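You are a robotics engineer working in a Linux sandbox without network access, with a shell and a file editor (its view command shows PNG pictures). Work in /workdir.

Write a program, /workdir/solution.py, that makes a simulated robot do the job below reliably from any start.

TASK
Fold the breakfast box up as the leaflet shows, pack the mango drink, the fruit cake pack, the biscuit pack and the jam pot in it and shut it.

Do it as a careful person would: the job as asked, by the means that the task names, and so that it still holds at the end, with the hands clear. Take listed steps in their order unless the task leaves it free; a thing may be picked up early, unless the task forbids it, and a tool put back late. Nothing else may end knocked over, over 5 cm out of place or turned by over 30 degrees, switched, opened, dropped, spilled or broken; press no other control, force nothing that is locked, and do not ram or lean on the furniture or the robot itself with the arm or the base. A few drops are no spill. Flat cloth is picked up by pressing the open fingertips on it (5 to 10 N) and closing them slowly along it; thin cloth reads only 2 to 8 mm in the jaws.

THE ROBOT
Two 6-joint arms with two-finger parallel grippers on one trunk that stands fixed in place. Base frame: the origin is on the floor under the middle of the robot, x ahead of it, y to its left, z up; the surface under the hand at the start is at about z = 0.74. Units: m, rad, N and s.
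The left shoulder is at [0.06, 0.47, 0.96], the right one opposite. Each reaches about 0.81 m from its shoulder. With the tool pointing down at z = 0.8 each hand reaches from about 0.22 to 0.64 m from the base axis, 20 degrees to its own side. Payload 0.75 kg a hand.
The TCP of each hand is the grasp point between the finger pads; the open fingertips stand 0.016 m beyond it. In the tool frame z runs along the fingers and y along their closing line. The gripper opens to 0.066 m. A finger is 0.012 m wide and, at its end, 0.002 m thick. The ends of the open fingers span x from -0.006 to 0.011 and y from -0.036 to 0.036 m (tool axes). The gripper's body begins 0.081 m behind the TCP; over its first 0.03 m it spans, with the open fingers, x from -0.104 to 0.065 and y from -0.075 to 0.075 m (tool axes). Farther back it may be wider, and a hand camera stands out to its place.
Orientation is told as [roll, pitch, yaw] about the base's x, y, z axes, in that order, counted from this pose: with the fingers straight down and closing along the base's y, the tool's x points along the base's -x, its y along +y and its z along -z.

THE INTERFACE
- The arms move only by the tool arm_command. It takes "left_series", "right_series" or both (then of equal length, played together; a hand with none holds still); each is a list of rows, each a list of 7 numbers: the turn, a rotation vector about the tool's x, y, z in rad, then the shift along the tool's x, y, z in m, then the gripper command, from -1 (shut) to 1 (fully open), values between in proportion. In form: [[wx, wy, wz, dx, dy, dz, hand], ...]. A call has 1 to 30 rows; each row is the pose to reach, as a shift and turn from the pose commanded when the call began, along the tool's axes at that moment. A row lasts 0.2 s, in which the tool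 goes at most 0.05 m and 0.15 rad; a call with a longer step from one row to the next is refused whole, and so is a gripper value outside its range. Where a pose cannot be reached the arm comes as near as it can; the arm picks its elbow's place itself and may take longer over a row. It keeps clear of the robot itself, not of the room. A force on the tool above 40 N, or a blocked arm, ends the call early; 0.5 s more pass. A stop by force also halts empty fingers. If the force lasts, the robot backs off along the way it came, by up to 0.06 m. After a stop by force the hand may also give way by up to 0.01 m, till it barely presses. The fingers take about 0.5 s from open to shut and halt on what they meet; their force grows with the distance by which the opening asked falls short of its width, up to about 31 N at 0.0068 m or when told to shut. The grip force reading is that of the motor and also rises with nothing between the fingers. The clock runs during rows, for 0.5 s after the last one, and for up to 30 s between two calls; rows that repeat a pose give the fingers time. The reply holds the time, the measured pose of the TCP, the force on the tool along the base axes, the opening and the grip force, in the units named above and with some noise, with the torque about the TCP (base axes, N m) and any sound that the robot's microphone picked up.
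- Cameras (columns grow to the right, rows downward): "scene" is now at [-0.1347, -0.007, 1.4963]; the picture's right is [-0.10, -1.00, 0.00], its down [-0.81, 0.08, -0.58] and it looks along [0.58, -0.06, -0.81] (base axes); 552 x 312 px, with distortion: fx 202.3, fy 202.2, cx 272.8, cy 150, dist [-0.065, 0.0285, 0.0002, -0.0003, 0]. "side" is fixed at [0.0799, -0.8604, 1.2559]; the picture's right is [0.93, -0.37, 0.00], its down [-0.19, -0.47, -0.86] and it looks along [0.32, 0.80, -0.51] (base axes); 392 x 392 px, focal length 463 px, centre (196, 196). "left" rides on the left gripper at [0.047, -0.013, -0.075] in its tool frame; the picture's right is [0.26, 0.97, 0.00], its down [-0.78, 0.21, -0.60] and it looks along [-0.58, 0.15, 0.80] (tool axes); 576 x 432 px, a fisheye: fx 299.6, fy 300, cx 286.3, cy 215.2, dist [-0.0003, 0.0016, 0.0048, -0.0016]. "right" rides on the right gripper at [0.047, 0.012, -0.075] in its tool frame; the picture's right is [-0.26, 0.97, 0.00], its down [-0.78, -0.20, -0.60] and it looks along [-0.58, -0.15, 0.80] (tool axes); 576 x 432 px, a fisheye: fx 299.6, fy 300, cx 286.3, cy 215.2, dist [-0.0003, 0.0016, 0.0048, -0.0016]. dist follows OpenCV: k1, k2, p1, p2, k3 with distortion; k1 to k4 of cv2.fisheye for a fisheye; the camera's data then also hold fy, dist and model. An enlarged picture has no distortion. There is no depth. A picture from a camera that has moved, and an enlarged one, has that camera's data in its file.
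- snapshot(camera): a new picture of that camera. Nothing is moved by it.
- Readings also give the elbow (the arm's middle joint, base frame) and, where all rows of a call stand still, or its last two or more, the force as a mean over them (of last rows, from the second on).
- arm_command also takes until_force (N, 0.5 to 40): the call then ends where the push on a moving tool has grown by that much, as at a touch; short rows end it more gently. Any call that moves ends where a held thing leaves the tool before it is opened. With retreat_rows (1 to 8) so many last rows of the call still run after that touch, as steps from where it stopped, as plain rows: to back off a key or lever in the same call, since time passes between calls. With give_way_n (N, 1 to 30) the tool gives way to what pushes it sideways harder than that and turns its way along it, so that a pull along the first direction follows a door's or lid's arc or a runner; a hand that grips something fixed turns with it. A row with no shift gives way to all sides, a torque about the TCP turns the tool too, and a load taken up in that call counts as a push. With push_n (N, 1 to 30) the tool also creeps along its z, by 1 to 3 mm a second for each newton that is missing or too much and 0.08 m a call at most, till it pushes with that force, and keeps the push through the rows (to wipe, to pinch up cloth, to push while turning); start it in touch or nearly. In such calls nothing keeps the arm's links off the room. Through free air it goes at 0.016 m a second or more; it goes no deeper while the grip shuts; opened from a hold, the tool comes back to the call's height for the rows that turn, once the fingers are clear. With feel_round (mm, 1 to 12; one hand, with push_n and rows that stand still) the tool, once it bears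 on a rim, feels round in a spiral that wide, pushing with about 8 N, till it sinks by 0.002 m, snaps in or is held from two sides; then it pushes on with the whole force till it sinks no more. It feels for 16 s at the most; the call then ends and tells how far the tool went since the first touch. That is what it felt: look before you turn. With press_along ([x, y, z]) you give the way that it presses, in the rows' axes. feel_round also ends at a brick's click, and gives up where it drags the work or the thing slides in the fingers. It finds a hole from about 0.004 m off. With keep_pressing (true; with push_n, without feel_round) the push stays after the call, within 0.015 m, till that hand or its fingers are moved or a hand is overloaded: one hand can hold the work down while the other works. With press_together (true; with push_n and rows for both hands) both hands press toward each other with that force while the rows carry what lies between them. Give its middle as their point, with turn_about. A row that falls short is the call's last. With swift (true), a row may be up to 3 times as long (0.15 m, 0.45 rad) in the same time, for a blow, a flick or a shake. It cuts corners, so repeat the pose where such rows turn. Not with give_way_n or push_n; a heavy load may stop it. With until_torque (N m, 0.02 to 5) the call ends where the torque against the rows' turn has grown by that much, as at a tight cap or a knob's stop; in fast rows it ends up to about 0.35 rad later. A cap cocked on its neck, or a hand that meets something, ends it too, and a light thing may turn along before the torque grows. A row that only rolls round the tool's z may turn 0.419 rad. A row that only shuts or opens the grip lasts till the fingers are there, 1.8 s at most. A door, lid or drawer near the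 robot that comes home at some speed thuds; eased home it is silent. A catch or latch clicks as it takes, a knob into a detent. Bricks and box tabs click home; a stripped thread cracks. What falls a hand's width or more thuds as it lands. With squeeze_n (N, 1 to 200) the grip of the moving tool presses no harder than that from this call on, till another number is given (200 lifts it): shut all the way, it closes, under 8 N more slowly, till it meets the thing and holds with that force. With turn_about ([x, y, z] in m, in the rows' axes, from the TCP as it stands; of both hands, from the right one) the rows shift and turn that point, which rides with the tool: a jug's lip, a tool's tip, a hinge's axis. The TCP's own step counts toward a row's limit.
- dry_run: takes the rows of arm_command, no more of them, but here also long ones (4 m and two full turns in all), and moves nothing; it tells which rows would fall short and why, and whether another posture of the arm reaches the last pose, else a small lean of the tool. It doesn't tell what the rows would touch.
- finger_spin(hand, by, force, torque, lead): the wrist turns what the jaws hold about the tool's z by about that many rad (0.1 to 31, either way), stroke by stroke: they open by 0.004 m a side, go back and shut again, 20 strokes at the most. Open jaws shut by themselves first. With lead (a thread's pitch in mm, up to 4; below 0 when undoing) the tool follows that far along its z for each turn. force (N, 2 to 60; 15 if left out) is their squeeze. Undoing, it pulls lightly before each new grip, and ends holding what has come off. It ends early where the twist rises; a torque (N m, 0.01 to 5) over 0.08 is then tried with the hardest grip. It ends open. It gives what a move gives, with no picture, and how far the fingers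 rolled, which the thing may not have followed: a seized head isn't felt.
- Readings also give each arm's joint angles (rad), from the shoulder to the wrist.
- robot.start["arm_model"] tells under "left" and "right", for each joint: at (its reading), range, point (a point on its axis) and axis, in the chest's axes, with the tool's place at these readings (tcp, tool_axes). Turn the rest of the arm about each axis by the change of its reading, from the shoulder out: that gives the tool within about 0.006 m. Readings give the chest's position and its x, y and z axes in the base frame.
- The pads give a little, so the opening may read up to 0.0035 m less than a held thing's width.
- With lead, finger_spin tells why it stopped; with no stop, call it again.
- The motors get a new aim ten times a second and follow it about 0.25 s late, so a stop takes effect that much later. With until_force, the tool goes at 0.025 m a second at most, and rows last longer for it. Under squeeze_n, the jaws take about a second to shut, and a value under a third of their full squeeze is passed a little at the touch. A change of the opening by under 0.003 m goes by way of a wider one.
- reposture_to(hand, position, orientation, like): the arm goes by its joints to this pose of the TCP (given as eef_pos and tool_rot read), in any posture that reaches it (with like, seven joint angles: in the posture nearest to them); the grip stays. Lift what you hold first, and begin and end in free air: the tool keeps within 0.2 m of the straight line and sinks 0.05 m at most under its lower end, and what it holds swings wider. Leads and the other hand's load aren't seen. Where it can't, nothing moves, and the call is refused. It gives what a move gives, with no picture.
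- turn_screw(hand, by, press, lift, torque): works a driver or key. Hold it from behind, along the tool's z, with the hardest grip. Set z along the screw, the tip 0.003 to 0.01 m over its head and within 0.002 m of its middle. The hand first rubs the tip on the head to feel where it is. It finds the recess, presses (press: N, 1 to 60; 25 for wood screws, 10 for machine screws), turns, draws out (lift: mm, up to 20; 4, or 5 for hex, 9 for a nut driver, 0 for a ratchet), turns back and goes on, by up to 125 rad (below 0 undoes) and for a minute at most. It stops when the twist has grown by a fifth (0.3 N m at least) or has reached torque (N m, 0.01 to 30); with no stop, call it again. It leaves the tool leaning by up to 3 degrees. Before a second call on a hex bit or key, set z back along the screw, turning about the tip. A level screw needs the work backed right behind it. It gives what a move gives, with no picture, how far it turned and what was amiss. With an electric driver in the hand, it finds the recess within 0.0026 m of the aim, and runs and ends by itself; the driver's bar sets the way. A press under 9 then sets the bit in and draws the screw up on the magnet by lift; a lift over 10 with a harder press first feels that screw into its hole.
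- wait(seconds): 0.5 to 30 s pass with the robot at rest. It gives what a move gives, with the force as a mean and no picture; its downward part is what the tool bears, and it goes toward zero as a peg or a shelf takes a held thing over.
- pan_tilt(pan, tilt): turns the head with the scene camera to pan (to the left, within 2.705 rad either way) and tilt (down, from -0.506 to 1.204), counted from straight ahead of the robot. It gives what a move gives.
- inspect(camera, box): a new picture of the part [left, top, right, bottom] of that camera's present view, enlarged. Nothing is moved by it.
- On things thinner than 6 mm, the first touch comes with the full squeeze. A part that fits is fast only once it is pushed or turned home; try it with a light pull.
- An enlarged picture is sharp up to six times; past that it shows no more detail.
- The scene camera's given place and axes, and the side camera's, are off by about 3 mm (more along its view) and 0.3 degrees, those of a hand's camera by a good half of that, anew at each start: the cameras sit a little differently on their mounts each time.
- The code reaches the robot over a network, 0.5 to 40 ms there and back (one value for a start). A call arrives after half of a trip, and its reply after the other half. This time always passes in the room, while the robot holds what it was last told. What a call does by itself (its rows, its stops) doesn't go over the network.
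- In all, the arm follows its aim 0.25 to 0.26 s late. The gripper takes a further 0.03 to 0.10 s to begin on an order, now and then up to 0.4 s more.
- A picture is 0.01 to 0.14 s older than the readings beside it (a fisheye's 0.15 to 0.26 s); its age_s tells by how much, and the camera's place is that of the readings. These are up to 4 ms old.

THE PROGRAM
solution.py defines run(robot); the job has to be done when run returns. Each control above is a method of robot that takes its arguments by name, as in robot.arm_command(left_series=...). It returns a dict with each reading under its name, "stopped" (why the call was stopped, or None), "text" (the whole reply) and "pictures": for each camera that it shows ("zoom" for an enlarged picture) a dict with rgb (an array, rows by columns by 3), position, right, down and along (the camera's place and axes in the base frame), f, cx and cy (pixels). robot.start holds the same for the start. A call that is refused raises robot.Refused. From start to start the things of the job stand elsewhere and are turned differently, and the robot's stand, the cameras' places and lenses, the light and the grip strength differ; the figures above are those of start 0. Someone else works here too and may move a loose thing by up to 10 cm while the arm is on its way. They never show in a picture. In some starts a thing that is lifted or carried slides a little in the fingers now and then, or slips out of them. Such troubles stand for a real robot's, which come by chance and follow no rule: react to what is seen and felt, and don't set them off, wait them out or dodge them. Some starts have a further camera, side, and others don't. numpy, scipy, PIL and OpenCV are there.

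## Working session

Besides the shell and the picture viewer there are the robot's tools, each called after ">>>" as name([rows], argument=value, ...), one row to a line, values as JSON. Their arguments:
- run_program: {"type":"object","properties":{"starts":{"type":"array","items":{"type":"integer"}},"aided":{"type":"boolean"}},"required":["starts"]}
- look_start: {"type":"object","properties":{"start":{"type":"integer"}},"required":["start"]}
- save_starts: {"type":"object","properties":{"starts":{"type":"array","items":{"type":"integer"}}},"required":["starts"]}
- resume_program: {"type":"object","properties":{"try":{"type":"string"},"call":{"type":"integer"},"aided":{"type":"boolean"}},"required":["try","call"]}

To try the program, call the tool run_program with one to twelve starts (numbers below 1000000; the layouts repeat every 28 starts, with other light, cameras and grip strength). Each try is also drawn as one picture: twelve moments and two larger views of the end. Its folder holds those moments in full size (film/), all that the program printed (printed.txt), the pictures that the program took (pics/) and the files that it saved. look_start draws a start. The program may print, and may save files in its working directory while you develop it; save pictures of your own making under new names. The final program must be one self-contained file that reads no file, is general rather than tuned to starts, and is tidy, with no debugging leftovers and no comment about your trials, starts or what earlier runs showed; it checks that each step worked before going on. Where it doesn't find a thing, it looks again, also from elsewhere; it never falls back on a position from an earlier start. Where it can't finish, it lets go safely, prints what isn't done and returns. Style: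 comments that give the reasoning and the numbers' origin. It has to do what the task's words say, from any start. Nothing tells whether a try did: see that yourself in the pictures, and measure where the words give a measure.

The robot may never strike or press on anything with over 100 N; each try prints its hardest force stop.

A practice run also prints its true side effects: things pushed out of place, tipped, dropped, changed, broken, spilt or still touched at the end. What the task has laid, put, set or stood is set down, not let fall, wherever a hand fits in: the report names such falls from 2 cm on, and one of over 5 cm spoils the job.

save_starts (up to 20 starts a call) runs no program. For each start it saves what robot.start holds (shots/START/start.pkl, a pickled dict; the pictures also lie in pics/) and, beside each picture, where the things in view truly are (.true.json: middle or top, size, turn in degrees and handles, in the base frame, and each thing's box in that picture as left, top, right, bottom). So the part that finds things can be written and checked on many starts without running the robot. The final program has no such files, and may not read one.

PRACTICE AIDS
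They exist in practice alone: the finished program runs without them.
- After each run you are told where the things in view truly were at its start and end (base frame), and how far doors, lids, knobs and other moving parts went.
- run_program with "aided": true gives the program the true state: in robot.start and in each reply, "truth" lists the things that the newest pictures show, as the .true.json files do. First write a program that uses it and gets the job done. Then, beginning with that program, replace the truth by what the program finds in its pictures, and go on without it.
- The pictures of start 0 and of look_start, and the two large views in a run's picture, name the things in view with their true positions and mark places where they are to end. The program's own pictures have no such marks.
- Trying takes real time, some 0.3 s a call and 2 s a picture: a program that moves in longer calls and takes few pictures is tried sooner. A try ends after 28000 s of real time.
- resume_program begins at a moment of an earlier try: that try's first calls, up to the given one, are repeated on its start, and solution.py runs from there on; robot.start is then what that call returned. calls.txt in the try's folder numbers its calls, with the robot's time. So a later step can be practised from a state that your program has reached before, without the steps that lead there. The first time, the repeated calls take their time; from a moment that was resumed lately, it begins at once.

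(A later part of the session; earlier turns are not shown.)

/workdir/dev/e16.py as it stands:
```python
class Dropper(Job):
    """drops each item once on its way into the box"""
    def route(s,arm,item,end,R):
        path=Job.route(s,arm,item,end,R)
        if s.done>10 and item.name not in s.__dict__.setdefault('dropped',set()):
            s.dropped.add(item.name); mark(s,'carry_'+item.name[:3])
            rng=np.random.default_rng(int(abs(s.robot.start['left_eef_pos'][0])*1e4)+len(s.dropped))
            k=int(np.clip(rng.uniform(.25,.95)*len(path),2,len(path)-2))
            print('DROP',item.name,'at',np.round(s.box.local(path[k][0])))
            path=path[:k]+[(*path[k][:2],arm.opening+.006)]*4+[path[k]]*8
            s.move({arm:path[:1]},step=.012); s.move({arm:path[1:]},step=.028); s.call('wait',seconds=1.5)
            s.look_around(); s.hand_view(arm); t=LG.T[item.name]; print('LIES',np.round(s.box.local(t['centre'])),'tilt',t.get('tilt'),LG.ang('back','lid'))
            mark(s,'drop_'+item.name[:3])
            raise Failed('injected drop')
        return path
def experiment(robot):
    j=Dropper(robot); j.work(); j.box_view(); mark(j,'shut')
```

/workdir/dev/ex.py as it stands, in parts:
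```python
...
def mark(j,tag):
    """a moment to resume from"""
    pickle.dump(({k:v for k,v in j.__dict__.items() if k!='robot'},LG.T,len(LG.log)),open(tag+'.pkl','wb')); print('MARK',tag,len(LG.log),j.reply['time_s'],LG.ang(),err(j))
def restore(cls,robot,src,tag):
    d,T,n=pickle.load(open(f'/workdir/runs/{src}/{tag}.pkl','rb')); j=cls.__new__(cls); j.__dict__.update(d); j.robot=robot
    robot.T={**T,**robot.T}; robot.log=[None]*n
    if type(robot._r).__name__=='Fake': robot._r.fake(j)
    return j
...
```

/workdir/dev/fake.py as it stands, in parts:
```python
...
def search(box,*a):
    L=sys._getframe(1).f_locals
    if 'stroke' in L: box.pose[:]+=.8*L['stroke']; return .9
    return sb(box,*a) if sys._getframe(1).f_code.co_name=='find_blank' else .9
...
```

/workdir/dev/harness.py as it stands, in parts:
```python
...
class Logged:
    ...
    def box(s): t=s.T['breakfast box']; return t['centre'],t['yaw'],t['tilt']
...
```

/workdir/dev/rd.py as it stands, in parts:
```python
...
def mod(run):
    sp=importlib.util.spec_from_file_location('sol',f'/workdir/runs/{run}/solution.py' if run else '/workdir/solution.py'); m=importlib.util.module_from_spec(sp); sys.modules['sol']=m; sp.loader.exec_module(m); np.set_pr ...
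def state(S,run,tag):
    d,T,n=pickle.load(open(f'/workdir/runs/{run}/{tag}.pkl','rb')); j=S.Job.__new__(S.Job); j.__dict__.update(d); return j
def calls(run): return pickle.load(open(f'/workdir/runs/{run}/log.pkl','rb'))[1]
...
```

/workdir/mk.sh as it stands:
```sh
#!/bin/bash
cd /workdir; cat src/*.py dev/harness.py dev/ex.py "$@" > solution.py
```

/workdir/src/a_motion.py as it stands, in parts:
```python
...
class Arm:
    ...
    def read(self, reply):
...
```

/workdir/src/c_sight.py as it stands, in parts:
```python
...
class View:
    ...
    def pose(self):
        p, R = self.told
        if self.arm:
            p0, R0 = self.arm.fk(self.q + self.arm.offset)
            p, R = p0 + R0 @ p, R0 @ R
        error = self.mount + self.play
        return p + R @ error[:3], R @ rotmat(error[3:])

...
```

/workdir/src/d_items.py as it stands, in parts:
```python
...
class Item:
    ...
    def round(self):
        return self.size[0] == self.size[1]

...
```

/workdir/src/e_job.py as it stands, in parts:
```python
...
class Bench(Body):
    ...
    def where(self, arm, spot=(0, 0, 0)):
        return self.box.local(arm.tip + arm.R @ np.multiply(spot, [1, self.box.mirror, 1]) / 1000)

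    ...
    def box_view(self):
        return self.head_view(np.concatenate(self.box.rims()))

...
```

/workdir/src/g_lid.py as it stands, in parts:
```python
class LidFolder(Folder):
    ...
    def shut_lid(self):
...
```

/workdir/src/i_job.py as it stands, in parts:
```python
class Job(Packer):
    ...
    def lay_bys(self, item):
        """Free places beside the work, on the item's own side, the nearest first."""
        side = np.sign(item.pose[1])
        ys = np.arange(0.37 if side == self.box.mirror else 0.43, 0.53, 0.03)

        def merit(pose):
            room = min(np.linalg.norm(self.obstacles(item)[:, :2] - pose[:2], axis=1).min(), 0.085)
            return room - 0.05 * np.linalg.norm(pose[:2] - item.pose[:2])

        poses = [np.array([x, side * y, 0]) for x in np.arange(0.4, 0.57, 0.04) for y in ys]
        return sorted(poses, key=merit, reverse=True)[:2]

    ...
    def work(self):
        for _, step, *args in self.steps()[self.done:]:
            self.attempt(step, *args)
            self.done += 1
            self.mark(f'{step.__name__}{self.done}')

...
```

```bash
cd /workdir && sed -n 1,200p dev/fake.py | grep -n -E "def |locate|find_box" | head -30; cat > dev/e17.py <<'E'
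def experiment(robot):
    import os
    j=restore(Job,robot,os.environ.get('RUN','064_start56'),'stow23'); j.tries=0
    j.box.angles.update(eval(os.environ.get('ANG','{}')))
    j.shut_lid(); j.box_view(); mark(j,'shut')
E
./mk.sh dev/e17.py; for r in "56 064_start56 448" "58 064_start58 473"; do set -- $r; for a in "dict(back=3)" "dict(back=20,lid=35)"; do RUN=$2 ANG=$a CL=6 python3 dev/fake.py $(($1%28)) $2 $3 2>&1 | tail -8 | cut -c1-220; done; done
```

```text
10:    def __init__(s):
20:    def fake(s,j):
22:    def put(s,a,p,R):
24:    def arm_command(s,**k):
37:    def reposture_to(s,hand,position,orientation,like=None):
39:    def snapshot(s,camera): return dict(pictures={camera:s.pics[camera]})
40:    def inspect(s,camera,box): return dict(pictures={'zoom':s.pics[camera]})
41:    def wait(s,**k): return dict(s.r)
44:def search(box,*a):
51:def spot(j,item):
Traceback (most recent call last):
  File "/workdir/dev/fake.py", line 55, in <module>
    f=Fake(); d=f'/tmp/fake_start{n}'; os.makedirs(d,exist_ok=True); os.chdir(d); S.run(f)
  File "/workdir/dev/fake.py", line 18, in __init__
    _,log=pickle.load(open(f'/workdir/runs/{sys.argv[2]}/log.pkl','rb')); e=log[int(sys.argv[3])-1]; st=dict(e[2]); s.cmd={a:x['cmd'] for a,x in zip(('left','right'),e[3])}
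                                                                                                                                                 ~~~^^^^^^^^^^^^^^^^^^^^^^^
TypeError: 'NoneType' object is not iterable
Traceback (most recent call last):
  File "/workdir/dev/fake.py", line 55, in <module>
    f=Fake(); d=f'/tmp/fake_start{n}'; os.makedirs(d,exist_ok=True); os.chdir(d); S.run(f)
  File "/workdir/dev/fake.py", line 18, in __init__
    _,log=pickle.load(open(f'/workdir/runs/{sys.argv[2]}/log.pkl','rb')); e=log[int(sys.argv[3])-1]; st=dict(e[2]); s.cmd={a:x['cmd'] for a,x in zip(('left','right'),e[3])}
                                                                                                                                                 ~~~^^^^^^^^^^^^^^^^^^^^^^^
TypeError: 'NoneType' object is not iterable
Traceback (most recent call last):
  File "/workdir/dev/fake.py", line 55, in <module>
    f=Fake(); d=f'/tmp/fake_start{n}'; os.makedirs(d,exist_ok=True); os.chdir(d); S.run(f)
  File "/workdir/dev/fake.py", line 18, in __init__
    _,log=pickle.load(open(f'/workdir/runs/{sys.argv[2]}/log.pkl','rb')); e=log[int(sys.argv[3])-1]; st=dict(e[2]); s.cmd={a:x['cmd'] for a,x in zip(('left','right'),e[3])}
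                                                                                                                                                 ~~~^^^^^^^^^^^^^^^^^^^^^^^
TypeError: 'NoneType' object is not iterable
Traceback (most recent call last):
  File "/workdir/dev/fake.py", line 55, in <module>
    f=Fake(); d=f'/tmp/fake_start{n}'; os.makedirs(d,exist_ok=True); os.chdir(d); S.run(f)
  File "/workdir/dev/fake.py", line 18, in __init__
    _,log=pickle.load(open(f'/workdir/runs/{sys.argv[2]}/log.pkl','rb')); e=log[int(sys.argv[3])-1]; st=dict(e[2]); s.cmd={a:x['cmd'] for a,x in zip(('left','right'),e[3])}
                                                                                                                                                 ~~~^^^^^^^^^^^^^^^^^^^^^^^
TypeError: 'NoneType' object is not iterable
```

```bash
cd /workdir && sed -n 42,70p dev/fake.py
```

```text
    pan_tilt=wait
sb=S.search_box
def search(box,*a):
    L=sys._getframe(1).f_locals
    if 'stroke' in L: box.pose[:]+=.8*L['stroke']; return .9
    return sb(box,*a) if sys._getframe(1).f_code.co_name=='find_blank' else .9
S.search_box=search
S.STIFF=S.STIFF*1e9; S.Arm.lead=lambda s,q:0*q
S.fit=lambda *a:(999,.1)
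def spot(j,item):
    if item.pose is None: t=S.LG.T.get(item.name,dict(centre=[.6,.29],yaw=0)); item.pose=np.array([*t['centre'][:2],np.radians(t['yaw'])])
    return True
S.View.bare=lambda *a:0; S.View.doubt=lambda *a:np.zeros(2); S.Folder.expect_card=lambda *a:None; S.Packer.spot=spot; S.Packer.recognise=lambda *a:True
f=Fake(); d=f'/tmp/fake_start{n}'; os.makedirs(d,exist_ok=True); os.chdir(d); S.run(f)
t=open('dev.txt').read().splitlines()
bad=[l for l in t if 'cannot' in l or 'Error' in l or 'Refused' in l or l.startswith('  File')]
print(n,'sim time',f.r['time_s'],'lines',len(t),*[b[-200:] for b in bad],sep=' | ')
report(float(os.environ.get('CL',12)))
```

```bash
cd /workdir && sed -i "s/=='find_blank' else .9$/=='find_blank' else (.9,1)/" dev/fake.py && cat > dev/e18.py <<'E'
class T(Job):
    def shut_lid(s):
        s.box.angles.update(eval(os.environ.get('ANG','{}'))); Job.shut_lid(s)
def experiment(robot):
    j=T(robot); j.work()
E
./mk.sh dev/e18.py; for s in 0 2; do for a in "dict(back=3)" "dict(back=20,lid=35)"; do ANG=$a CL=6 python3 dev/fake.py $s 2>&1 | grep -v roll_front | tail -8 | cut -c1-260; done; done
```

```text
0 | sim time | 595.4 | lines | 419
0 | sim time | 579.4 | lines | 412
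2 | sim time | 588.8 | lines | 417
    send:224<bring:1411<convey:1423 leaflet -5 rbracket
2 | sim time | 572.8 | lines | 410
    send:224<bring:1411<convey:1423 leaflet -5 rbracket
```

```bash
cd /workdir && grep -n -i leaflet dev/clear.py | cut -c1-250; python3 - <<'E'
import pickle,glob,re,sys
sys.path.insert(0,'dev'); from rd import *
S=mod('064_start56'); out={}
for f in sorted(glob.glob('runs/05[3-9]*/take_stock2.pkl')+glob.glob('runs/06*/take_stock2.pkl')):
    n=int(re.search(r'start(\d+)',f).group(1))
    if n%28 in out: continue
    T=pickle.load(open(f,'rb'))[1]
    t=T.get('leaflet'); out[n%28]=(t['centre'][:2],t['yaw']) if t else None; last=t or last
    oth=[k for k in T if not k.startswith('breakfast') and k not in('leaflet','jam pot','biscuit pack','mango drink','fruit cake pack')]
    if oth: print(n,oth)
print(sorted(out.items())); print(last)
E
```

```text
26:                d=np.maximum(np.maximum(.61+.15*(pts[...,2]-.74)-pts[...,0],pts[...,2]-1.0),abs(pts[...,1])-.24).min(1); note('leaflet',d.min()*1000,a[0]+N[d.argmin()])Traceback (most recent call last):
  File "<stdin>", line 8, in <module>
NameError: name 'last' is not defined. Did you mean: 'list'?
```

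```bash
cd /workdir && python3 - <<'E'
import pickle,glob,re,sys
sys.path.insert(0,'dev'); from rd import *
S=mod('064_start56'); out={}; last=None
for f in sorted(glob.glob('runs/05[3-9]*/take_stock*.pkl')+glob.glob('runs/06*/take_stock*.pkl')):
    n=int(re.search(r'start(\d+)',f).group(1))
    if out.get(n%28): continue
    T=pickle.load(open(f,'rb'))[1]
    t=T.get('leaflet'); out[n%28]=(*t['centre'][:2],round(t['yaw'])) if t else None; last=t or last
    oth=[k for k in T if not k.startswith('breakfast') and k not in('leaflet','jam pot','biscuit pack','mango drink','fruit cake pack')]
    if oth: print(n,oth)
print(sorted(out.items())); print(last)
E
```

```text
[(0, (0.738, 0.079, -92)), (1, (0.758, -0.062, -86)), (2, (0.79, -0.054, -101)), (3, (0.701, -0.181, -97)), (4, (0.73, 0.029, -94)), (5, (0.712, 0.231, -94)), (6, (0.724, 0.079, -87)), (7, None), (8, None), (9, None), (10, (0.718, 0.051, -90)), (11, (0.741, -0.139, -91)), (12, (0.779, 0.175, -90)), (13, None), (14, None), (15, (0.713, 0.034, -86)), (16, None), (17, None), (18, None), (19, None), (20, None), (21, (0.741, 0.088, -102)), (22, (0.838, 0.119, -79)), (23, (0.744, -0.149, -86)), (24, None), (25, None), (26, None), (27, (0.709, 0.052, -89))]
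{'name': 'leaflet', 'centre': [0.838, 0.119, 0.873], 'size': [0.42, 0.193, 0.265], 'yaw': -79.0, 'tilt': 0, 'foot_top_z': [0.74, 1.005]}
```

```bash
cd /workdir && sed -i 's/np.arange(0.4, 0.57, 0.04)/np.arange(0.4, 0.53, 0.04)/' src/i_job.py && ./mk.sh dev/e16.py && python3 -m py_compile solution.py
```

```text
(no output)
```

>>> run_program(starts=[56,57,58,61,65,71], aided=true)

```text
start 56: the program ran to its end; ended at 914 s after 518 calls; force stops 1, the hardest at 40 N; side effects: none; picture: runs/065_start56/film.png
truly, at the start (base frame, m): breakfast box middle [0.427, 0.033, 0.741], turned 153.0 degrees; mango drink middle [0.417, 0.458, 0.756], turned -59.0 degrees; breakfast box inside top [0.426, 0.031, 0.743], turned 153.0 degrees; fruit cake pack middle [0.487, 0.315, 0.756], turned 129.0 degrees; biscuit pack middle [0.303, -0.462, 0.753], turned 128.0 degrees; jam pot middle [0.486, -0.341, 0.757], turned 38.0 degrees; breakfast box lid middle [0.324, -0.172, 0.741], turned to 0.0 degrees (shut 90.0, open 0.0); breakfast box left lid wing middle [0.423, -0.225, 0.741], turned to 0.0 degrees (shut 90.0, open 0.0); breakfast box back wall middle [0.374, -0.072, 0.741], turned to -0.0 degrees (shut 90.0, open 0.0); breakfast box left back ear middle [0.484, -0.126, 0.741], turned to 0.0 degrees (shut 90.0, open 0.0); breakfast box lid flap middle [0.276, -0.268, 0.741], turned to 0.0 degrees (shut 90.0, open 0.0); breakfast box right side middle [0.318, 0.087, 0.741], turned to 0.0 degrees (shut 90.0, open 0.0); breakfast box right front ear middle [0.371, 0.192, 0.741], turned to -0.0 degrees (shut 90.0, open 0.0); breakfast box right lid wing middle [0.223, -0.125, 0.741], turned to 0.0 degrees (shut 90.0, open 0.0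); breakfast box right back ear middle [0.266, -0.017, 0.741], turned to 0.0 degrees (shut 90.0, open 0.0); breakfast box front wall middle [0.48, 0.138, 0.741], turned to -0.0 degrees (shut 90.0, open 0.0)
truly, at the end (base frame, m): breakfast box middle [0.395, 0.017, 0.741], turned 178.0 degrees; mango drink middle [0.435, 0.04, 0.759], turned 88.0 degrees; breakfast box inside top [0.395, 0.015, 0.743], turned 178.0 degrees; fruit cake pack middle [0.358, 0.038, 0.759], turned 87.0 degrees; biscuit pack middle [0.347, -0.035, 0.756], turned -1.0 degrees; jam pot middle [0.434, -0.047, 0.76], turned 0.0 degrees; breakfast box wall top middle [0.398, 0.105, 0.793], turned to 87.6 degrees (shut 90.0, open 0.0); breakfast box front wall middle [0.398, 0.109, 0.767], turned to 89.4 degrees (shut 90.0, open 0.0); breakfast box back wall middle [0.391, -0.076, 0.767], turned to 87.6 degrees (shut 90.0, open 0.0); breakfast box inner wall middle [0.398, 0.101, 0.768], turned to 91.6 degrees (shut 90.0, open 0.0); breakfast box lid flap middle [0.398, 0.097, 0.767], turned to 86.1 degrees (shut 90.0, open 0.0); breakfast box right front ear middle [0.331, 0.108, 0.767], turned to 89.6 degrees (shut 90.0, open 0.0); breakfast box left front ear middle [0.465, 0.103, 0.767], turned to 89.6 degrees (shut 90.0, open 0.0); breakfast box right back ear middle [0.323, -0.069, 0.767], turned to 89.5 degrees (shut 90.0, open 0.0); breakfast box left back ear middle [0.459, -0.074, 0.767], turned to 89.5 degrees (shut 90.0, open 0.0); breakfast box lid middle [0.394, 0.01, 0.79], turned to 93.7 degrees (shut 90.0, open 0.0)
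truly, parts that move: breakfast box lid turns from 90 (shut) to 0 (open) degrees: 0 at the start, -2.7 to 93.7 on the way, 93.7 at the end; breakfast box left lid wing turns from 90 (shut) to 0 (open) degrees: 0 at the start, -0.1 to 151.3 on the way, 88.5 at the end; breakfast box back wall turns from 90 (shut) to 0 (open) degrees: -0 at the start, -2.2 to 90.5 on the way, 87.6 at the end; breakfast box left back ear turns from 90 (shut) to 0 (open) degrees: 0 at the start, -0.5 to 152.8 on the way, 89.5 at the end; breakfast box lid flap turns from 90 (shut) to 0 (open) degrees: 0 at the start, -25.5 to 107.3 on the way, 86.1 at the end; breakfast box right side turns from 90 (shut) to 0 (open) degrees: 0 at the start, 0 to 136.1 on the way, 89 at the end; breakfast box right front ear turns from 90 (shut) to 0 (open) degrees: -0 at the start, -3.2 to 152.7 on the way, 89.6 at the end; breakfast box right lid wing turns from 90 (shut) to 0 (open) degrees: 0 at the start, -0.1 to 152.5 on the way, 89.2 at the end

start 57: the program ran to its end; ended at 963 s after 537 calls; force stops 0; side effects: none; picture: runs/065_start57/film.png
truly, at the start (base frame, m): breakfast box middle [0.453, 0.088, 0.741], turned 153.0 degrees; mango drink middle [0.408, 0.4, 0.756], turned 78.0 degrees; breakfast box inside top [0.452, 0.087, 0.743], turned 153.0 degrees; fruit cake pack middle [0.591, 0.446, 0.756], turned -105.0 degrees; biscuit pack middle [0.472, -0.266, 0.753], turned -144.0 degrees; jam pot middle [0.45, -0.419, 0.757], turned -70.0 degrees; breakfast box lid middle [0.348, -0.115, 0.741], turned to -0.0 degrees (shut 90.0, open 0.0); breakfast box left lid wing middle [0.446, -0.17, 0.741], turned to 0.0 degrees (shut 90.0, open 0.0);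 breakfast box back wall middle [0.399, -0.016, 0.741], turned to -0.0 degrees (shut 90.0, open 0.0); breakfast box left back ear middle [0.508, -0.072, 0.741], turned to 0.0 degrees (shut 90.0, open 0.0); breakfast box lid flap middle [0.298, -0.211, 0.741], turned to 0.0 degrees (shut 90.0, open 0.0); breakfast box right front ear middle [0.399, 0.249, 0.741], turned to -0.0 degrees (shut 90.0, open 0.0); breakfast box right lid wing middle [0.247, -0.067, 0.741], turned to 0.0 degrees (shut 90.0, open 0.0); breakfast box right back ear middle [0.291, 0.041, 0.741], turned to 0.0 degrees (shut 90.0, open 0.0); breakfast box right side middle [0.345, 0.144, 0.741], turned to 0.0 degrees (shut 90.0, open 0.0); breakfast box front wall middle [0.507, 0.192, 0.741], turned to -0.0 degrees (shut 90.0, open 0.0)
truly, at the end (base frame, m): breakfast box middle [0.397, 0.048, 0.741], turned 175.0 degrees; mango drink middle [0.443, 0.059, 0.759], turned -95.0 degrees; breakfast box inside top [0.397, 0.046, 0.743], turned 175.0 degrees; fruit cake pack middle [0.36, 0.072, 0.759], turned -95.0 degrees; biscuit pack middle [0.354, -0.002, 0.756], turned 175.0 degrees; jam pot middle [0.433, -0.016, 0.76], turned -107.0 degrees; breakfast box wall top middle [0.405, 0.136, 0.793], turned to 88.1 degrees (shut 90.0, open 0.0); breakfast box front wall middle [0.405, 0.139, 0.767], turned to 89.4 degrees (shut 90.0, open 0.0); breakfast box back wall middle [0.39, -0.044, 0.767], turned to 87.6 degrees (shut 90.0, open 0.0); breakfast box inner wall middle [0.405, 0.132, 0.768], turned to 91.1 degrees (shut 90.0, open 0.0); breakfast box lid flap middle [0.404, 0.128, 0.766], turned to 85.7 degrees (shut 90.0, open 0.0); breakfast box right front ear middle [0.338, 0.142,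 0.767], turned to 89.6 degrees (shut 90.0, open 0.0); breakfast box left front ear middle [0.472, 0.13, 0.767], turned to 89.6 degrees (shut 90.0, open 0.0); breakfast box left back ear middle [0.457, -0.046, 0.767], turned to 89.5 degrees (shut 90.0, open 0.0); breakfast box right back ear middle [0.322, -0.034, 0.767], turned to 89.6 degrees (shut 90.0, open 0.0); breakfast box lid middle [0.397, 0.041, 0.79], turned to 94.1 degrees (shut 90.0, open 0.0)
truly, parts that move: breakfast box lid turns from 90 (shut) to 0 (open) degrees: -0 at the start, -2.9 to 94.1 on the way, 94.1 at the end; breakfast box left lid wing turns from 90 (shut) to 0 (open) degrees: 0 at the start, 0 to 151.6 on the way, 89 at the end; breakfast box back wall turns from 90 (shut) to 0 (open) degrees: -0 at the start, -2.2 to 90.5 on the way, 87.6 at the end; breakfast box left back ear turns from 90 (shut) to 0 (open) degrees: 0 at the start, -0.3 to 154.3 on the way, 89.5 at the end; breakfast box lid flap turns from 90 (shut) to 0 (open) degrees: 0 at the start, -29.7 to 109.2 on the way, 85.7 at the end; breakfast box right front ear turns from 90 (shut) to 0 (open) degrees: -0 at the start, -0.8 to 153.1 on the way, 89.6 at the end; breakfast box right lid wing turns from 90 (shut) to 0 (open) degrees: 0 at the start, -0.1 to 154.3 on the way, 89.3 at the end; breakfast box right back ear turns from 90 (shut) to 0 (open) degrees: 0 at the start, -0.8 to 156.5 on the way, 89.6 at the end

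start 58: the program ran to its end; ended at 892 s after 505 calls; force stops 0; side effects: none; picture: runs/065_start58/film.png
truly, at the start (base frame, m): breakfast box middle [0.413, 0.019, 0.741], turned -1.0 degrees; mango drink middle [0.386, 0.488, 0.756], turned 24.0 degrees; breakfast box inside top [0.413, 0.021, 0.743], turned -1.0 degrees; fruit cake pack middle [0.501, 0.425, 0.756], turned 179.0 degrees; biscuit pack middle [0.343, -0.496, 0.753], turned -93.0 degrees; jam pot middle [0.547, -0.24, 0.757], turned 94.0 degrees; breakfast box wall top middle [0.411, -0.127, 0.741], turned to -0.0 degrees (shut 90.0, open 0.0); breakfast box inner wall middle [0.41, -0.155, 0.741], turned to -0.0 degrees (shut 90.0, open 0.0); breakfast box front wall middle [0.411, -0.098, 0.741], turned to -0.0 degrees (shut 90.0, open 0.0); breakfast box lid middle [0.417, 0.249, 0.741], turned to 0.0 degrees (shut 90.0, open 0.0); breakfast box left lid wing middle [0.305, 0.254, 0.741], turned to 0.0 degrees (shut 90.0, open 0.0); breakfast box back wall middle [0.415, 0.137, 0.741], turned to -0.0 degrees (shut 90.0, open 0.0); breakfast box left back ear middle [0.293, 0.138, 0.741], turned to 0.0 degrees (shut 90.0, open 0.0); breakfast box left front ear middle [0.289, -0.096, 0.741], turned to -0.0 degrees (shut 90.0, open 0.0); breakfast box right front ear middle [0.533, -0.1, 0.741], turned to -0.0 degrees (shut 90.0, open 0.0); breakfast box lid flap middle [0.418, 0.356, 0.741], turned to 0.0 degrees (shut 90.0, open 0.0)
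truly, at the end (base frame, m): breakfast box middle [0.386, -0.034, 0.741], turned 0.0 degrees; mango drink middle [0.426, 0.003, 0.759], turned 90.0 degrees; breakfast box inside top [0.386, -0.033, 0.743], turned 0.0 degrees; fruit cake pack middle [0.347, 0.0, 0.759], turned 84.0 degrees; biscuit pack middle [0.34, -0.076, 0.756], turned 0.0 degrees; jam pot middle [0.423, -0.084, 0.76], turned -99.0 degrees; breakfast box wall top middle [0.387, -0.123, 0.792], turned to 93.8 degrees (shut 90.0, open 0.0); breakfast box back wall middle [0.386, 0.058, 0.767], turned to 87.6 degrees (shut 90.0, open 0.0); breakfast box front wall middle [0.387, -0.126, 0.767], turned to 89.5 degrees (shut 90.0, open 0.0); breakfast box inner wall middle [0.386, -0.119, 0.767], turned to 85.4 degrees (shut 90.0, open 0.0); breakfast box lid flap middle [0.386, -0.114, 0.765], turned to 85.1 degrees (shut 90.0, open 0.0); breakfast box right front ear middle [0.454, -0.122, 0.767], turned to 89.6 degrees (shut 90.0, open 0.0); breakfast box left front ear middle [0.319, -0.123, 0.767], turned to 89.6 degrees (shut 90.0, open 0.0); breakfast box left back ear middle [0.318, 0.054, 0.767], turned to 89.5 degrees (shut 90.0, open 0.0); breakfast box right back ear middle [0.454, 0.055, 0.767], turned to 89.5 degrees (shut 90.0, open 0.0); breakfast box lid middle [0.386, -0.027, 0.789], turned to 94.5 degrees (shut 90.0, open 0.0)
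truly, parts that move: breakfast box wall top turns from 90 (shut) to 0 (open) degrees: -0 at the start, -0.3 to 96.8 on the way, 93.8 at the end; breakfast box inner wall turns from 90 (shut) to 0 (open) degrees: -0 at the start, -1.5 to 111.2 on the way, 85.4 at the end; breakfast box front wall turns from 90 (shut) to 0 (open) degrees: -0 at the start, -0.2 to 90.5 on the way, 89.5 at the end; breakfast box lid turns from 90 (shut) to 0 (open) degrees: 0 at the start, -3.6 to 94.5 on the way, 94.5 at the end; breakfast box left lid wing turns from 90 (shut) to 0 (open) degrees: 0 at the start, 0 to 152.9 on the way, 89.4 at the end; breakfast box back wall turns from 90 (shut) to 0 (open) degrees: -0 at the start, -2.2 to 90.5 on the way, 87.6 at the end; breakfast box left back ear turns from 90 (shut) to 0 (open) degrees: 0 at the start, -0.2 to 156.4 on the way, 89.5 at the end; breakfast box left front ear turns from 90 (shut) to 0 (open) degrees: -0 at the start, -0.2 to 152.4 on the way, 89.6 at the end

start 61: the program ran to its end; ended at 907 s after 506 calls; force stops 0; side effects: none; picture: runs/065_start61/film.png
truly, at the start (base frame, m): breakfast box middle [0.427, 0.185, 0.741], turned 177.0 degrees; mango drink middle [0.332, 0.451, 0.756], turned -160.0 degrees; breakfast box inside top [0.427, 0.183, 0.743], turned 177.0 degrees; fruit cake pack middle [0.493, 0.504, 0.756], turned 40.0 degrees; biscuit pack middle [0.44, -0.276, 0.753], turned 117.0 degrees; jam pot middle [0.572, -0.261, 0.757], turned -82.0 degrees; breakfast box front wall middle [0.432, 0.302, 0.741], turned to -0.0 degrees (shut 90.0, open 0.0); breakfast box right front ear middle [0.31, 0.308, 0.741], turned to -0.0 degrees (shut 90.0, open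 0.0); breakfast box wall top middle [0.434, 0.331, 0.741], turned to -0.0 degrees (shut 90.0, open 0.0); breakfast box inner wall middle [0.435, 0.359, 0.741], turned to -0.0 degrees (shut 90.0, open 0.0); breakfast box right side middle [0.305, 0.191, 0.741], turned to 0.0 degrees (shut 90.0, open 0.0); breakfast box left front ear middle [0.554, 0.296, 0.741], turned to -0.0 degrees (shut 90.0, open 0.0); breakfast box left side middle [0.549, 0.179, 0.741], turned to 0.0 degrees (shut 90.0, open 0.0); breakfast box right lid wing middle [0.303, -0.042, 0.741], turned to 0.0 degrees (shut 90.0, open 0.0); breakfast box back wall middle [0.421, 0.067, 0.741], turned to -0.0 degrees (shut 90.0, open 0.0); breakfast box right back ear middle [0.299, 0.074, 0.741], turned to 0.0 degrees (shut 90.0, open 0.0)
truly, at the end (base frame, m): breakfast box middle [0.391, 0.027, 0.741], turned -180.0 degrees; mango drink middle [0.43, 0.046, 0.759], turned 90.0 degrees; breakfast box inside top [0.391, 0.025, 0.743], turned -180.0 degrees; fruit cake pack middle [0.35, 0.056, 0.759], turned -90.0 degrees; biscuit pack middle [0.348, -0.025, 0.765], turned -179.0 degrees; jam pot middle [0.429, -0.029, 0.76], turned 15.0 degrees; breakfast box wall top middle [0.39, 0.115, 0.792], turned to 91.0 degrees (shut 90.0, open 0.0); breakfast box back wall middle [0.392, -0.066, 0.767], turned to 87.6 degrees (shut 90.0, open 0.0); breakfast box front wall middle [0.39, 0.119, 0.767], turned to 89.4 degrees (shut 90.0, open 0.0); breakfast box inner wall middle [0.39, 0.112, 0.767], turned to 88.2 degrees (shut 90.0, open 0.0); breakfast box right back ear middle [0.323, -0.062, 0.767], turned to 89.4 degrees (shut 90.0, open 0.0); breakfast box lid flap middle [0.39, 0.107, 0.769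], turned to 86.6 degrees (shut 90.0, open 0.0); breakfast box left back ear middle [0.46, -0.061, 0.767], turned to 89.4 degrees (shut 90.0, open 0.0); breakfast box left front ear middle [0.458, 0.116, 0.767], turned to 89.6 degrees (shut 90.0, open 0.0); breakfast box right front ear middle [0.323, 0.115, 0.767], turned to 89.6 degrees (shut 90.0, open 0.0); breakfast box lid middle [0.391, 0.02, 0.791], turned to 93.1 degrees (shut 90.0, open 0.0)
truly, parts that move: breakfast box front wall turns from 90 (shut) to 0 (open) degrees: -0 at the start, -0.1 to 90.5 on the way, 89.4 at the end; breakfast box right front ear turns from 90 (shut) to 0 (open) degrees: -0 at the start, -0.2 to 148.7 on the way, 89.6 at the end; breakfast box wall top turns from 90 (shut) to 0 (open) degrees: -0 at the start, -0.2 to 97.5 on the way, 91 at the end; breakfast box inner wall turns from 90 (shut) to 0 (open) degrees: -0 at the start, -0.5 to 111.3 on the way, 88.2 at the end; breakfast box right side turns from 90 (shut) to 0 (open) degrees: 0 at the start, 0 to 134.1 on the way, 89.3 at the end; breakfast box left front ear turns from 90 (shut) to 0 (open) degrees: -0 at the start, -0.4 to 146.1 on the way, 89.6 at the end; breakfast box left side turns from 90 (shut) to 0 (open) degrees: 0 at the start, 0 to 134.4 on the way, 89.3 at the end; breakfast box right lid wing turns from 90 (shut) to 0 (open) degrees: 0 at the start, 0 to 154.8 on the way, 90.4 at the end

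start 65: the program ran to its end; ended at 986 s after 672 calls; force stops 0; side effects: hk jam was dropped, not set down; jam pot was let fall 12 cm into its place; picture: runs/065_start65/film.png
truly, at the start (base frame, m): breakfast box middle [0.361, 0.012, 0.741], turned 159.0 degrees; mango drink middle [0.326, 0.35, 0.756], turned -116.0 degrees; breakfast box inside top [0.36, 0.01, 0.743], turned 159.0 degrees; fruit cake pack middle [0.486, 0.461, 0.756], turned -2.0 degrees; biscuit pack middle [0.421, -0.432, 0.753], turned -95.0 degrees; jam pot middle [0.556, -0.32, 0.757], turned 13.0 degrees; breakfast box wall top middle [0.414, 0.148, 0.741], turned to -0.0 degrees (shut 90.0, open 0.0); breakfast box inner wall middle [0.424, 0.175, 0.741], turned to -0.0 degrees (shut 90.0, open 0.0); breakfast box front wall middle [0.403, 0.121, 0.741], turned to -0.0 degrees (shut 90.0, open 0.0); breakfast box left back ear middle [0.432, -0.141, 0.741], turned to 0.0 degrees (shut 90.0, open 0.0); breakfast box right front ear middle [0.289, 0.165, 0.741], turned to -0.0 degrees (shut 90.0, open 0.0); breakfast box left lid wing middle [0.381, -0.246, 0.741], turned to 0.0 degrees (shut 90.0, open 0.0); breakfast box back wall middle [0.319, -0.098, 0.741], turned to -0.0 degrees (shut 90.0, open 0.0); breakfast box lid middle [0.278, -0.202, 0.741], turned to 0.0 degrees (shut 90.0, open 0.0); breakfast box left front ear middle [0.517, 0.077, 0.741], turned to -0.0 degrees (shut 90.0, open 0.0); breakfast box right side middle [0.247, 0.056, 0.741], turned to 0.0 degrees (shut 90.0, open 0.0)
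truly, at the end (base frame, m): breakfast box middle [0.397, 0.022, 0.741], turned -180.0 degrees; mango drink middle [0.326, 0.35, 0.756], turned -116.0 degrees; breakfast box inside top [0.397, 0.02, 0.743], turned -180.0 degrees; fruit cake pack middle [0.486, 0.461, 0.756], turned -2.0 degrees; biscuit pack middle [0.421, -0.432, 0.753], turned -95.0 degrees; jam pot middle [0.528, -0.119, 0.761], turned 130.0 degrees; breakfast box left lid wing middle [0.491, -0.197, 0.806], turned to 88.2 degrees (shut 90.0, open 0.0); breakfast box wall top middle [0.397, 0.11, 0.792], turned to 94.2 degrees (shut 90.0, open 0.0); breakfast box lid flap middle [0.399, -0.287, 0.834], turned to 58.7 degrees (shut 90.0, open 0.0); breakfast box lid middle [0.399, -0.2, 0.786], turned to -1.9 degrees (shut 90.0, open 0.0); breakfast box left front ear middle [0.464, 0.111, 0.767], turned to 89.6 degrees (shut 90.0, open 0.0); breakfast box front wall middle [0.397, 0.114, 0.767], turned to 89.5 degrees (shut 90.0, open 0.0); breakfast box inner wall middle [0.397, 0.106, 0.767], turned to 85.0 degrees (shut 90.0, open 0.0); breakfast box right lid wing middle [0.306, -0.198, 0.806], turned to 89.5 degrees (shut 90.0, open 0.0); breakfast box left back ear middle [0.466, -0.067, 0.767], turned to 87.4 degrees (shut 90.0, open 0.0); breakfast box back wall middle [0.398, -0.094, 0.75], turned to 20.1 degrees (shut 90.0, open 0.0)
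truly, parts that move: breakfast box wall top turns from 90 (shut) to 0 (open) degrees: -0 at the start, -0.2 to 99.4 on the way, 94.2 at the end; breakfast box inner wall turns from 90 (shut) to 0 (open) degrees: -0 at the start, -0.4 to 113.3 on the way, 85 at the end; breakfast box front wall turns from 90 (shut) to 0 (open) degrees: -0 at the start, -0.1 to 90.8 on the way, 89.5 at the end; breakfast box left back ear turns from 90 (shut) to 0 (open) degrees: 0 at the start, -0.9 to 151.4 on the way, 87.4 at the end; breakfast box right front ear turns from 90 (shut) to 0 (open) degrees: -0 at the start, -0 to 153.3 on the way, 89.6 at the end; breakfast box left lid wing turns from 90 (shut) to 0 (open) degrees: 0 at the start, -0.2 to 150.6 on the way, 88.2 at the end; breakfast box back wall turns from 90 (shut) to 0 (open) degrees: -0 at the start, -2.3 to 23.6 on the way, 20.1 at the end; breakfast box lid turns from 90 (shut) to 0 (open) degrees: 0 at the start, -2.8 to 11.2 on the way, -1.9 at the end

start 71: the program ran to its end; ended at 909 s after 531 calls; force stops 0; side effects: none; picture: runs/065_start71/film.png
truly, at the start (base frame, m): breakfast box middle [0.315, 0.034, 0.741], turned -159.0 degrees; mango drink middle [0.241, 0.41, 0.756], turned 175.0 degrees; breakfast box inside top [0.315, 0.032, 0.743], turned -159.0 degrees; fruit cake pack middle [0.473, 0.421, 0.756], turned -8.0 degrees; biscuit pack middle [0.294, -0.471, 0.753], turned 100.0 degrees; jam pot middle [0.318, -0.35, 0.757], turned -151.0 degrees; breakfast box left front ear middle [0.387, 0.187, 0.741], turned to -0.0 degrees (shut 90.0, open 0.0); breakfast box front wall middle [0.273, 0.144, 0.741], turned to -0.0 degrees (shut 90.0, open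 0.0); breakfast box wall top middle [0.263, 0.171, 0.741], turned to -0.0 degrees (shut 90.0, open 0.0); breakfast box inner wall middle [0.252, 0.197, 0.741], turned to -0.0 degrees (shut 90.0, open 0.0); breakfast box left side middle [0.429, 0.077, 0.741], turned to 0.0 degrees (shut 90.0, open 0.0); breakfast box back wall middle [0.356, -0.076, 0.741], turned to -0.0 degrees (shut 90.0, open 0.0); breakfast box lid middle [0.396, -0.18, 0.741], turned to 0.0 degrees (shut 90.0, open 0.0); breakfast box right back ear middle [0.242, -0.119, 0.741], turned to 0.0 degrees (shut 90.0, open 0.0); breakfast box right lid wing middle [0.293, -0.223, 0.741], turned to 0.0 degrees (shut 90.0, open 0.0); breakfast box right front ear middle [0.159, 0.1, 0.741], turned to -0.0 degrees (shut 90.0, open 0.0)
truly, at the end (base frame, m): breakfast box middle [0.393, 0.023, 0.741], turned -178.0 degrees; mango drink middle [0.433, 0.046, 0.759], turned 92.0 degrees; breakfast box inside top [0.393, 0.022, 0.743], turned -178.0 degrees; fruit cake pack middle [0.353, 0.052, 0.759], turned 92.0 degrees; biscuit pack middle [0.359, -0.03, 0.756], turned -178.0 degrees; jam pot middle [0.437, -0.037, 0.76], turned -80.0 degrees; breakfast box wall top middle [0.39, 0.112, 0.792], turned to 92.3 degrees (shut 90.0, open 0.0); breakfast box front wall middle [0.39, 0.115, 0.767], turned to 89.4 degrees (shut 90.0, open 0.0); breakfast box back wall middle [0.396, -0.069, 0.767], turned to 87.6 degrees (shut 90.0, open 0.0); breakfast box inner wall middle [0.39, 0.108, 0.767], turned to 86.9 degrees (shut 90.0, open 0.0); breakfast box lid flap middle [0.39, 0.103, 0.766], turned to 85.6 degrees (shut 90.0, open 0.0); breakfast box left front ear middle [0.457, 0.114, 0.767], turned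 to 89.6 degrees (shut 90.0, open 0.0); breakfast box right back ear middle [0.328, -0.068, 0.767], turned to 89.5 degrees (shut 90.0, open 0.0); breakfast box left back ear middle [0.464, -0.063, 0.767], turned to 89.5 degrees (shut 90.0, open 0.0); breakfast box lid middle [0.393, 0.016, 0.79], turned to 94.1 degrees (shut 90.0, open 0.0); breakfast box right lid wing middle [0.301, 0.016, 0.77], turned to 89.4 degrees (shut 90.0, open 0.0)
truly, parts that move: breakfast box left front ear turns from 90 (shut) to 0 (open) degrees: -0 at the start, -0.7 to 148.5 on the way, 89.6 at the end; breakfast box front wall turns from 90 (shut) to 0 (open) degrees: -0 at the start, -0.1 to 90.5 on the way, 89.4 at the end; breakfast box wall top turns from 90 (shut) to 0 (open) degrees: -0 at the start, -0.2 to 98 on the way, 92.3 at the end; breakfast box inner wall turns from 90 (shut) to 0 (open) degrees: -0 at the start, -0.1 to 111.3 on the way, 86.9 at the end; breakfast box left side turns from 90 (shut) to 0 (open) degrees: 0 at the start, 0 to 134.6 on the way, 89.7 at the end; breakfast box back wall turns from 90 (shut) to 0 (open) degrees: -0 at the start, -2.2 to 90.5 on the way, 87.6 at the end; breakfast box lid turns from 90 (shut) to 0 (open) degrees: 0 at the start, -2.6 to 94.1 on the way, 94.1 at the end; breakfast box right back ear turns from 90 (shut) to 0 (open) degrees: 0 at the start, -2.5 to 157.1 on the way, 89.5 at the end
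```

```bash
cd /workdir && cp -r src keep/src_065; cat > dev/sum2.sh <<'E'
#!/bin/bash
for d in /workdir/runs/$1*; do echo == $(basename $d); grep -E "Trying|!!|Error|LIES|propped" $d/dev.txt | grep -v "!!.*click" | grep -v "!!.*left the tool" | grep -v injected | sed -E 's/ front=.* back=/ back=/; s/ (flap|front)=.*//; s/Trying again/T/' | cut -c1-130 | uniq -c | sed -E 's/^ +1 //'; done
E
chmod +x dev/sum2.sh; dev/sum2.sh 065; p(){ sed -n "/DROP $2/,/MARK stow/p" runs/065_start$1/dev.txt | sed -E 's/ front=.* back=/ back=/; s/ flap=.*err/ err/; s/ flap=.*//' | cut -c1-130 | head -${3:-22}; echo; }; p 65 jam 24
```

```text
== 065_start56
   !! 152 row 3 (left hand): the force on the tool passed its limit at 40 N (the readings are from after the stop) 
T: stopped in row 3 (left hand): the force on the tool passed its limit at 40 N (the readings are from after the stop).
LIES [-51. 183.  21.] tilt 0 back=21.5 lid=-0.1
LIES [ 53. 197.  17.] tilt 0 back=6.5 lid=-1.6
LIES [ -29. -127.   42.] tilt 46 back=6.5? lid=-2.3?
LIES [ -31. -188.   16.] tilt 0 back=7? lid=-2.3?
propped 482 845.5 r [  2.1  77.8 230.2] F [ 5.  4. -1.] 0.0 back=5.5 lid=3.1
T: the lid does not stay up.
propped 494 871.7 r [  1.6  76.6 233. ] F [4. 5. 1.] 0.0 back=72.7 lid=18.3
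== 065_start57
LIES [-41. 117.  20.] tilt 0 back=20.7 lid=-0.0
LIES [ 10. 211.  17.] tilt 0 back=6.7 lid=-1.9
LIES [ -12. -316.   16.] tilt 0 back=7? lid=-2.5
LIES [ 11. -62.  45.] tilt 57 back=6.3 lid=-2.5?
   !! 452 row 6 (left hand): the force on the tool changed by as much as was asked 
T: stopped in row 6 (left hand): the force on the tool changed by as much as was asked.
propped 489 866.8 r [ -1.3  76.6 230.1] F [5. 5. 0.] 0.0 back=4.9 lid=2.1
T: the lid does not stay up.
propped 501 892.9 r [  0.1  77.9 230.9] F [ 4.  4. -1.] 0.0 back=4.8 lid=4.0
T: the lid does not stay up.
propped 513 919.2 r [  1.6  78.6 232.4] F [ 5.  6. -1.] 0.0 back=68.7 lid=20.1
== 065_start58
T: the near side still lies flat.
LIES [ -80. -197.   17.] tilt 0 back=26? lid=-0.9?
LIES [  50. -197.   13.] tilt 0 back=26? lid=-0.9?
LIES [ -3. 411.  16.] tilt 0 back=6.5 lid=-3.5
LIES [-58. 380.  33.] tilt 29 back=2.8 lid=-3.6
propped 481 849.1 l [  1.4  77.7 233. ] F [5. 5. 1.] 0.0 back=79.0 lid=10.6
== 065_start61
   !! 313  {'heard': 'thud'}
LIES [-47. 120.  20.] tilt 0 back=20.0 lid=-0.0
LIES [ 27. 307.  26.] tilt 89 back=2.2 lid=-2.8
LIES [  31. -304.   16.] tilt 0 back=2? lid=-2.8
LIES [ -43. -287.   16.] tilt 0 back=2.2? lid=-2.8?
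propped 482 863.2 r [  1.4  76.2 232.4] F [4. 3. 1.] 0.0 back=79.7 lid=10.4
== 065_start65
T: the right hand cannot reach [ 0.608 -0.346  0.783] [ 0.2311  1.1308  0.569  -0.0431  1.5642 -0.6912].
LIES [-133.  142.   21.] tilt 89 back=21.7 lid=-1.3
T: the jam pot does not lie still.
      2 T: the jam pot is nowhere to be seen.
   !! 597 row 6 (right hand): the force on the tool changed by as much as was asked 
T: stopped in row 6 (right hand): the force on the tool changed by as much as was asked.
experiment:1665 work:1548 attempt:1527 stow:1460 survey:1311 Error Failed('the jam pot is nowhere to be seen')
== 065_start71
LIES [-28. 205.  21.] tilt 0 back=22.6 lid=-0.1
   !! 346  {'heard': 'thud'}
LIES [ 71. 328.  13.] tilt 0 back=20.7 lid=-1.2
LIES [  77. -266.   16.] tilt 0 back=20? lid=-1.7
LIES [ -44. -266.   16.] tilt 0 back=20? lid=-1.7
DROP jam pot at [-98. 136. 133.]
LIES [-133.  142.   21.] tilt 89 back=21.7 lid=-1.3
MARK drop_jam 314 561.4 back=21.7 lid=-1.3 err[-2.7  2.3  2. ]
Trying again: injected drop.
   located (212, 0.016)
   see jam pot nothing
   see jam pot nothing
   see jam pot nothing
   see jam pot nothing
   see jam pot nothing
   see jam pot nothing
   see jam pot nothing
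   see jam pot nothing
   see jam pot nothing
   see jam pot nothing
   see jam pot nothing
   see jam p 4.7 [546. -93. 221.] (35, 43, 43) err [18. 26.] -89 tilt 89
   plan (-6.5, 'right', (51, 0, -10, 10), (0, -10))
   located (201, 0.012)
has front wall 351 606.6 l [  3.3 -89.3  16.1] F [-3.  2.  8.] 8.4 back=21.7? lid=-1.3? err[-2.4  0.7 -0.2]
   located (197, 0.012)
home 357 618.2 l [  1.5 -88.5  51.9] F [-5.  7. 33.] 44.1 back=21.9 lid=-1.3? err[-3.   1.5 -0.2]
free 358 619.7 l [  0.7 -85.8  85.1] F [ 1. -1. -4.] 44.3 back=21.8 lid=-1.3? err[-2.2  0.5 -0.3]
   see biscu 2.7 [ 415. -427.  264.]  err [-6.  5.] -1 tilt 0
```

```bash
cd /workdir && grep -n -B14 -A14 "^   !! 152" runs/065_start56/dev.txt | cut -c1-210; sed -n 148,154p runs/065_start56/calls.txt | cut -c1-200
```

```text
56-MARK fold_side8 121 174.9 sideR=77.6 sideL=76.1 earBR=-1.0 err[ 1.6 -0.2  0.1]
57-   located (220, 0.012)
58-far front ear 128 190.2 l [-83.6 -56.1  37.5] F [ 1. -1.  2.] 0.0 sideR=77.6 sideL=66.9 earFL=147.3 err[ 0.4 -0.2  0.4]
59-   located (217, 0.011)
60-   doubt ({'far front ear': 0}, 20, 7031)
61-   located (201, 0.01)
62-far back ear 139 212.6 r [-94.3  53.8  40.6] F [1. 1. 1.] 0.0 sideR=77.6 sideL=62.9 earBL=152.8 earFL=85.6 err[-1.  -1.2 -0. ]
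63-   located (192, 0.01)
64-   doubt ({'far back ear': 0}, 0, 8223)
65-straight 143 218.0 r [-111.1   78.    42.4] F [-14.  -4.  -2.] 0.0 sideR=77.5 sideL=82.5 earBL=88.7 earFL=87.1 err[2.8 1.2 1.6]
66-MARK fold_ears9 144 219.3 sideR=77.5 sideL=76.5 earBL=88.7 earFL=85.6 err[3.  1.2 1.6]
67-   missing [ 84. -16. -12.]
68-   located (206, 0.011)
69-   missing [ 56. -11.  -7.]
70:   !! 152 row 3 (left hand): the force on the tool passed its limit at 40 N (the readings are from after the stop) 
71-Trying again: stopped in row 3 (left hand): the force on the tool passed its limit at 40 N (the readings are from after the stop).
72-   missing [ 55. -14.  -6.]
73-   located (227, 0.014)
74-   missing [17. -3. -3.]
75-   located (224, 0.014)
76-   missing [ 1. -0. -0.]
77-   located (321, 0.013)
78-near front ear 177 280.0 l [ 81.9 -55.5  36.1] F [ 3. -4.  0.] 0.0 sideR=68.1 sideL=76.0 earBL=88.2 earFR=148.3 earFL=85.1 err[1.4 0.9 0.2]
79-   located (221, 0.011)
80-   doubt ({'near front ear': 0}, 11, 2431)
81-   located (171, 0.013)
82-near back ear 188 302.1 r [89.8 55.  38.4] F [4. 5. 0.] 0.0 sideR=63.5 sideL=75.9 earBR=152.6 earBL=88.2 earFR=85.5 earFL=85.1 err[-0.1 -0.8  0.1]
83-   located (203, 0.015)
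84-   doubt ({'near back ear': 0}, 0, 2337)
148 230.9 s arm_command
149 230.9 s snapshot
150 231.0 s inspect
151 234.0 s arm_command
152 235.1 s arm_command
153 237.0 s arm_command
154 240.9 s arm_command
```

```bash
cd /workdir && python3 - <<'E'
import sys,glob,os; sys.path.insert(0,'dev')
from rd import *
run='065_start56'; S=mod(run); L=calls(run); j=state(S,run,'fold_ears9')
for k in range(145,154):
    n,a,r,_=L[k-1]
    if 'left_eef_pos' not in r: continue
    tr=[t for t in r.get('truth',[]) if t['name']=='breakfast box']
    if tr: j.box.pose[:]=*tr[0]['centre'][:2],np.radians(tr[0]['yaw'])
    o=[]
    for A in j.arms: A.read(r); o+=[j.where(A),A.force]
    print(k,*o,(tr[0]['centre'][:2],tr[0]['tilt']) if tr else '')
# peak forces during the ear slide in all runs
for d in sorted(glob.glob('runs/06[45]*')):
    run=os.path.basename(d); L=calls(run); a=pickle.load(open(d+'/fold_ears9.pkl','rb'))[2]
    print(run,[round(max(np.linalg.norm(r[s+'_contact_force']) for n,_,r,_ in L[a:a+19] if 'left_eef_pos' in r)) for s in('left','right')],end='; ')
E
```

```text
145 [-23.2 -62.7  86.6] [-5.4  6.7  0.2] [-52.5 224.6  88. ] [ 6.3  4.4 -1.6] ([0.355, 0.057], 0)
146 [-22.5 -60.9   3.7] [ 2.8 -2.1 20.4] [ 12.2 340.2   2.5] [ 0.5 -0.7 21.5] ([0.355, 0.057], 0)
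147 [-33.9 -55.1   3.5] [-13.1   9.4  17.4] [ 12.9 340.5   2.9] [-6.4 -0.2 15.3] ([0.387, 0.051], 0)
148 [-34.8 -55.5  13.2] [ 0.3  0.  -3.4] [ 12.1 341.5  14.3] [-1.7 -1.1 -3.8] ([0.388, 0.051], 0)
151 [ -22.3 -176.1    3.6] [ 2.4 -0.9 22.2] [  5.2 337.4   3. ] [ 0.3 -1.9 19.8] ([0.388, 0.051], 0)
152 [ -24.4 -176.1    4.2] [ 3.  -2.   0.6] [  4.7 336.9   3.1] [1.7 0.  5.8] ([0.39, 0.05], 0)
153 [ -19.1 -181.6   40.1] [ 3.4 -2.7 -2.9] [ -0.5 345.8  40. ] [ 5.3  3.5 -3.8] ([0.385, 0.053], 0)
064_start56 [24, 26]; 064_start57 [24, 31]; 064_start58 [27, 25]; 064_start59 [24, 28]; 064_start61 [23, 27]; 064_start62 [34, 24]; 064_start65 [22, 28]; 064_start71 [29, 28]; 065_start56 [24, 22]; 065_start57 [25, 30]; 065_start58 [29, 26]; 065_start61 [21, 26]; 065_start65 [21, 30]; 065_start71 [25, 28]; 
```

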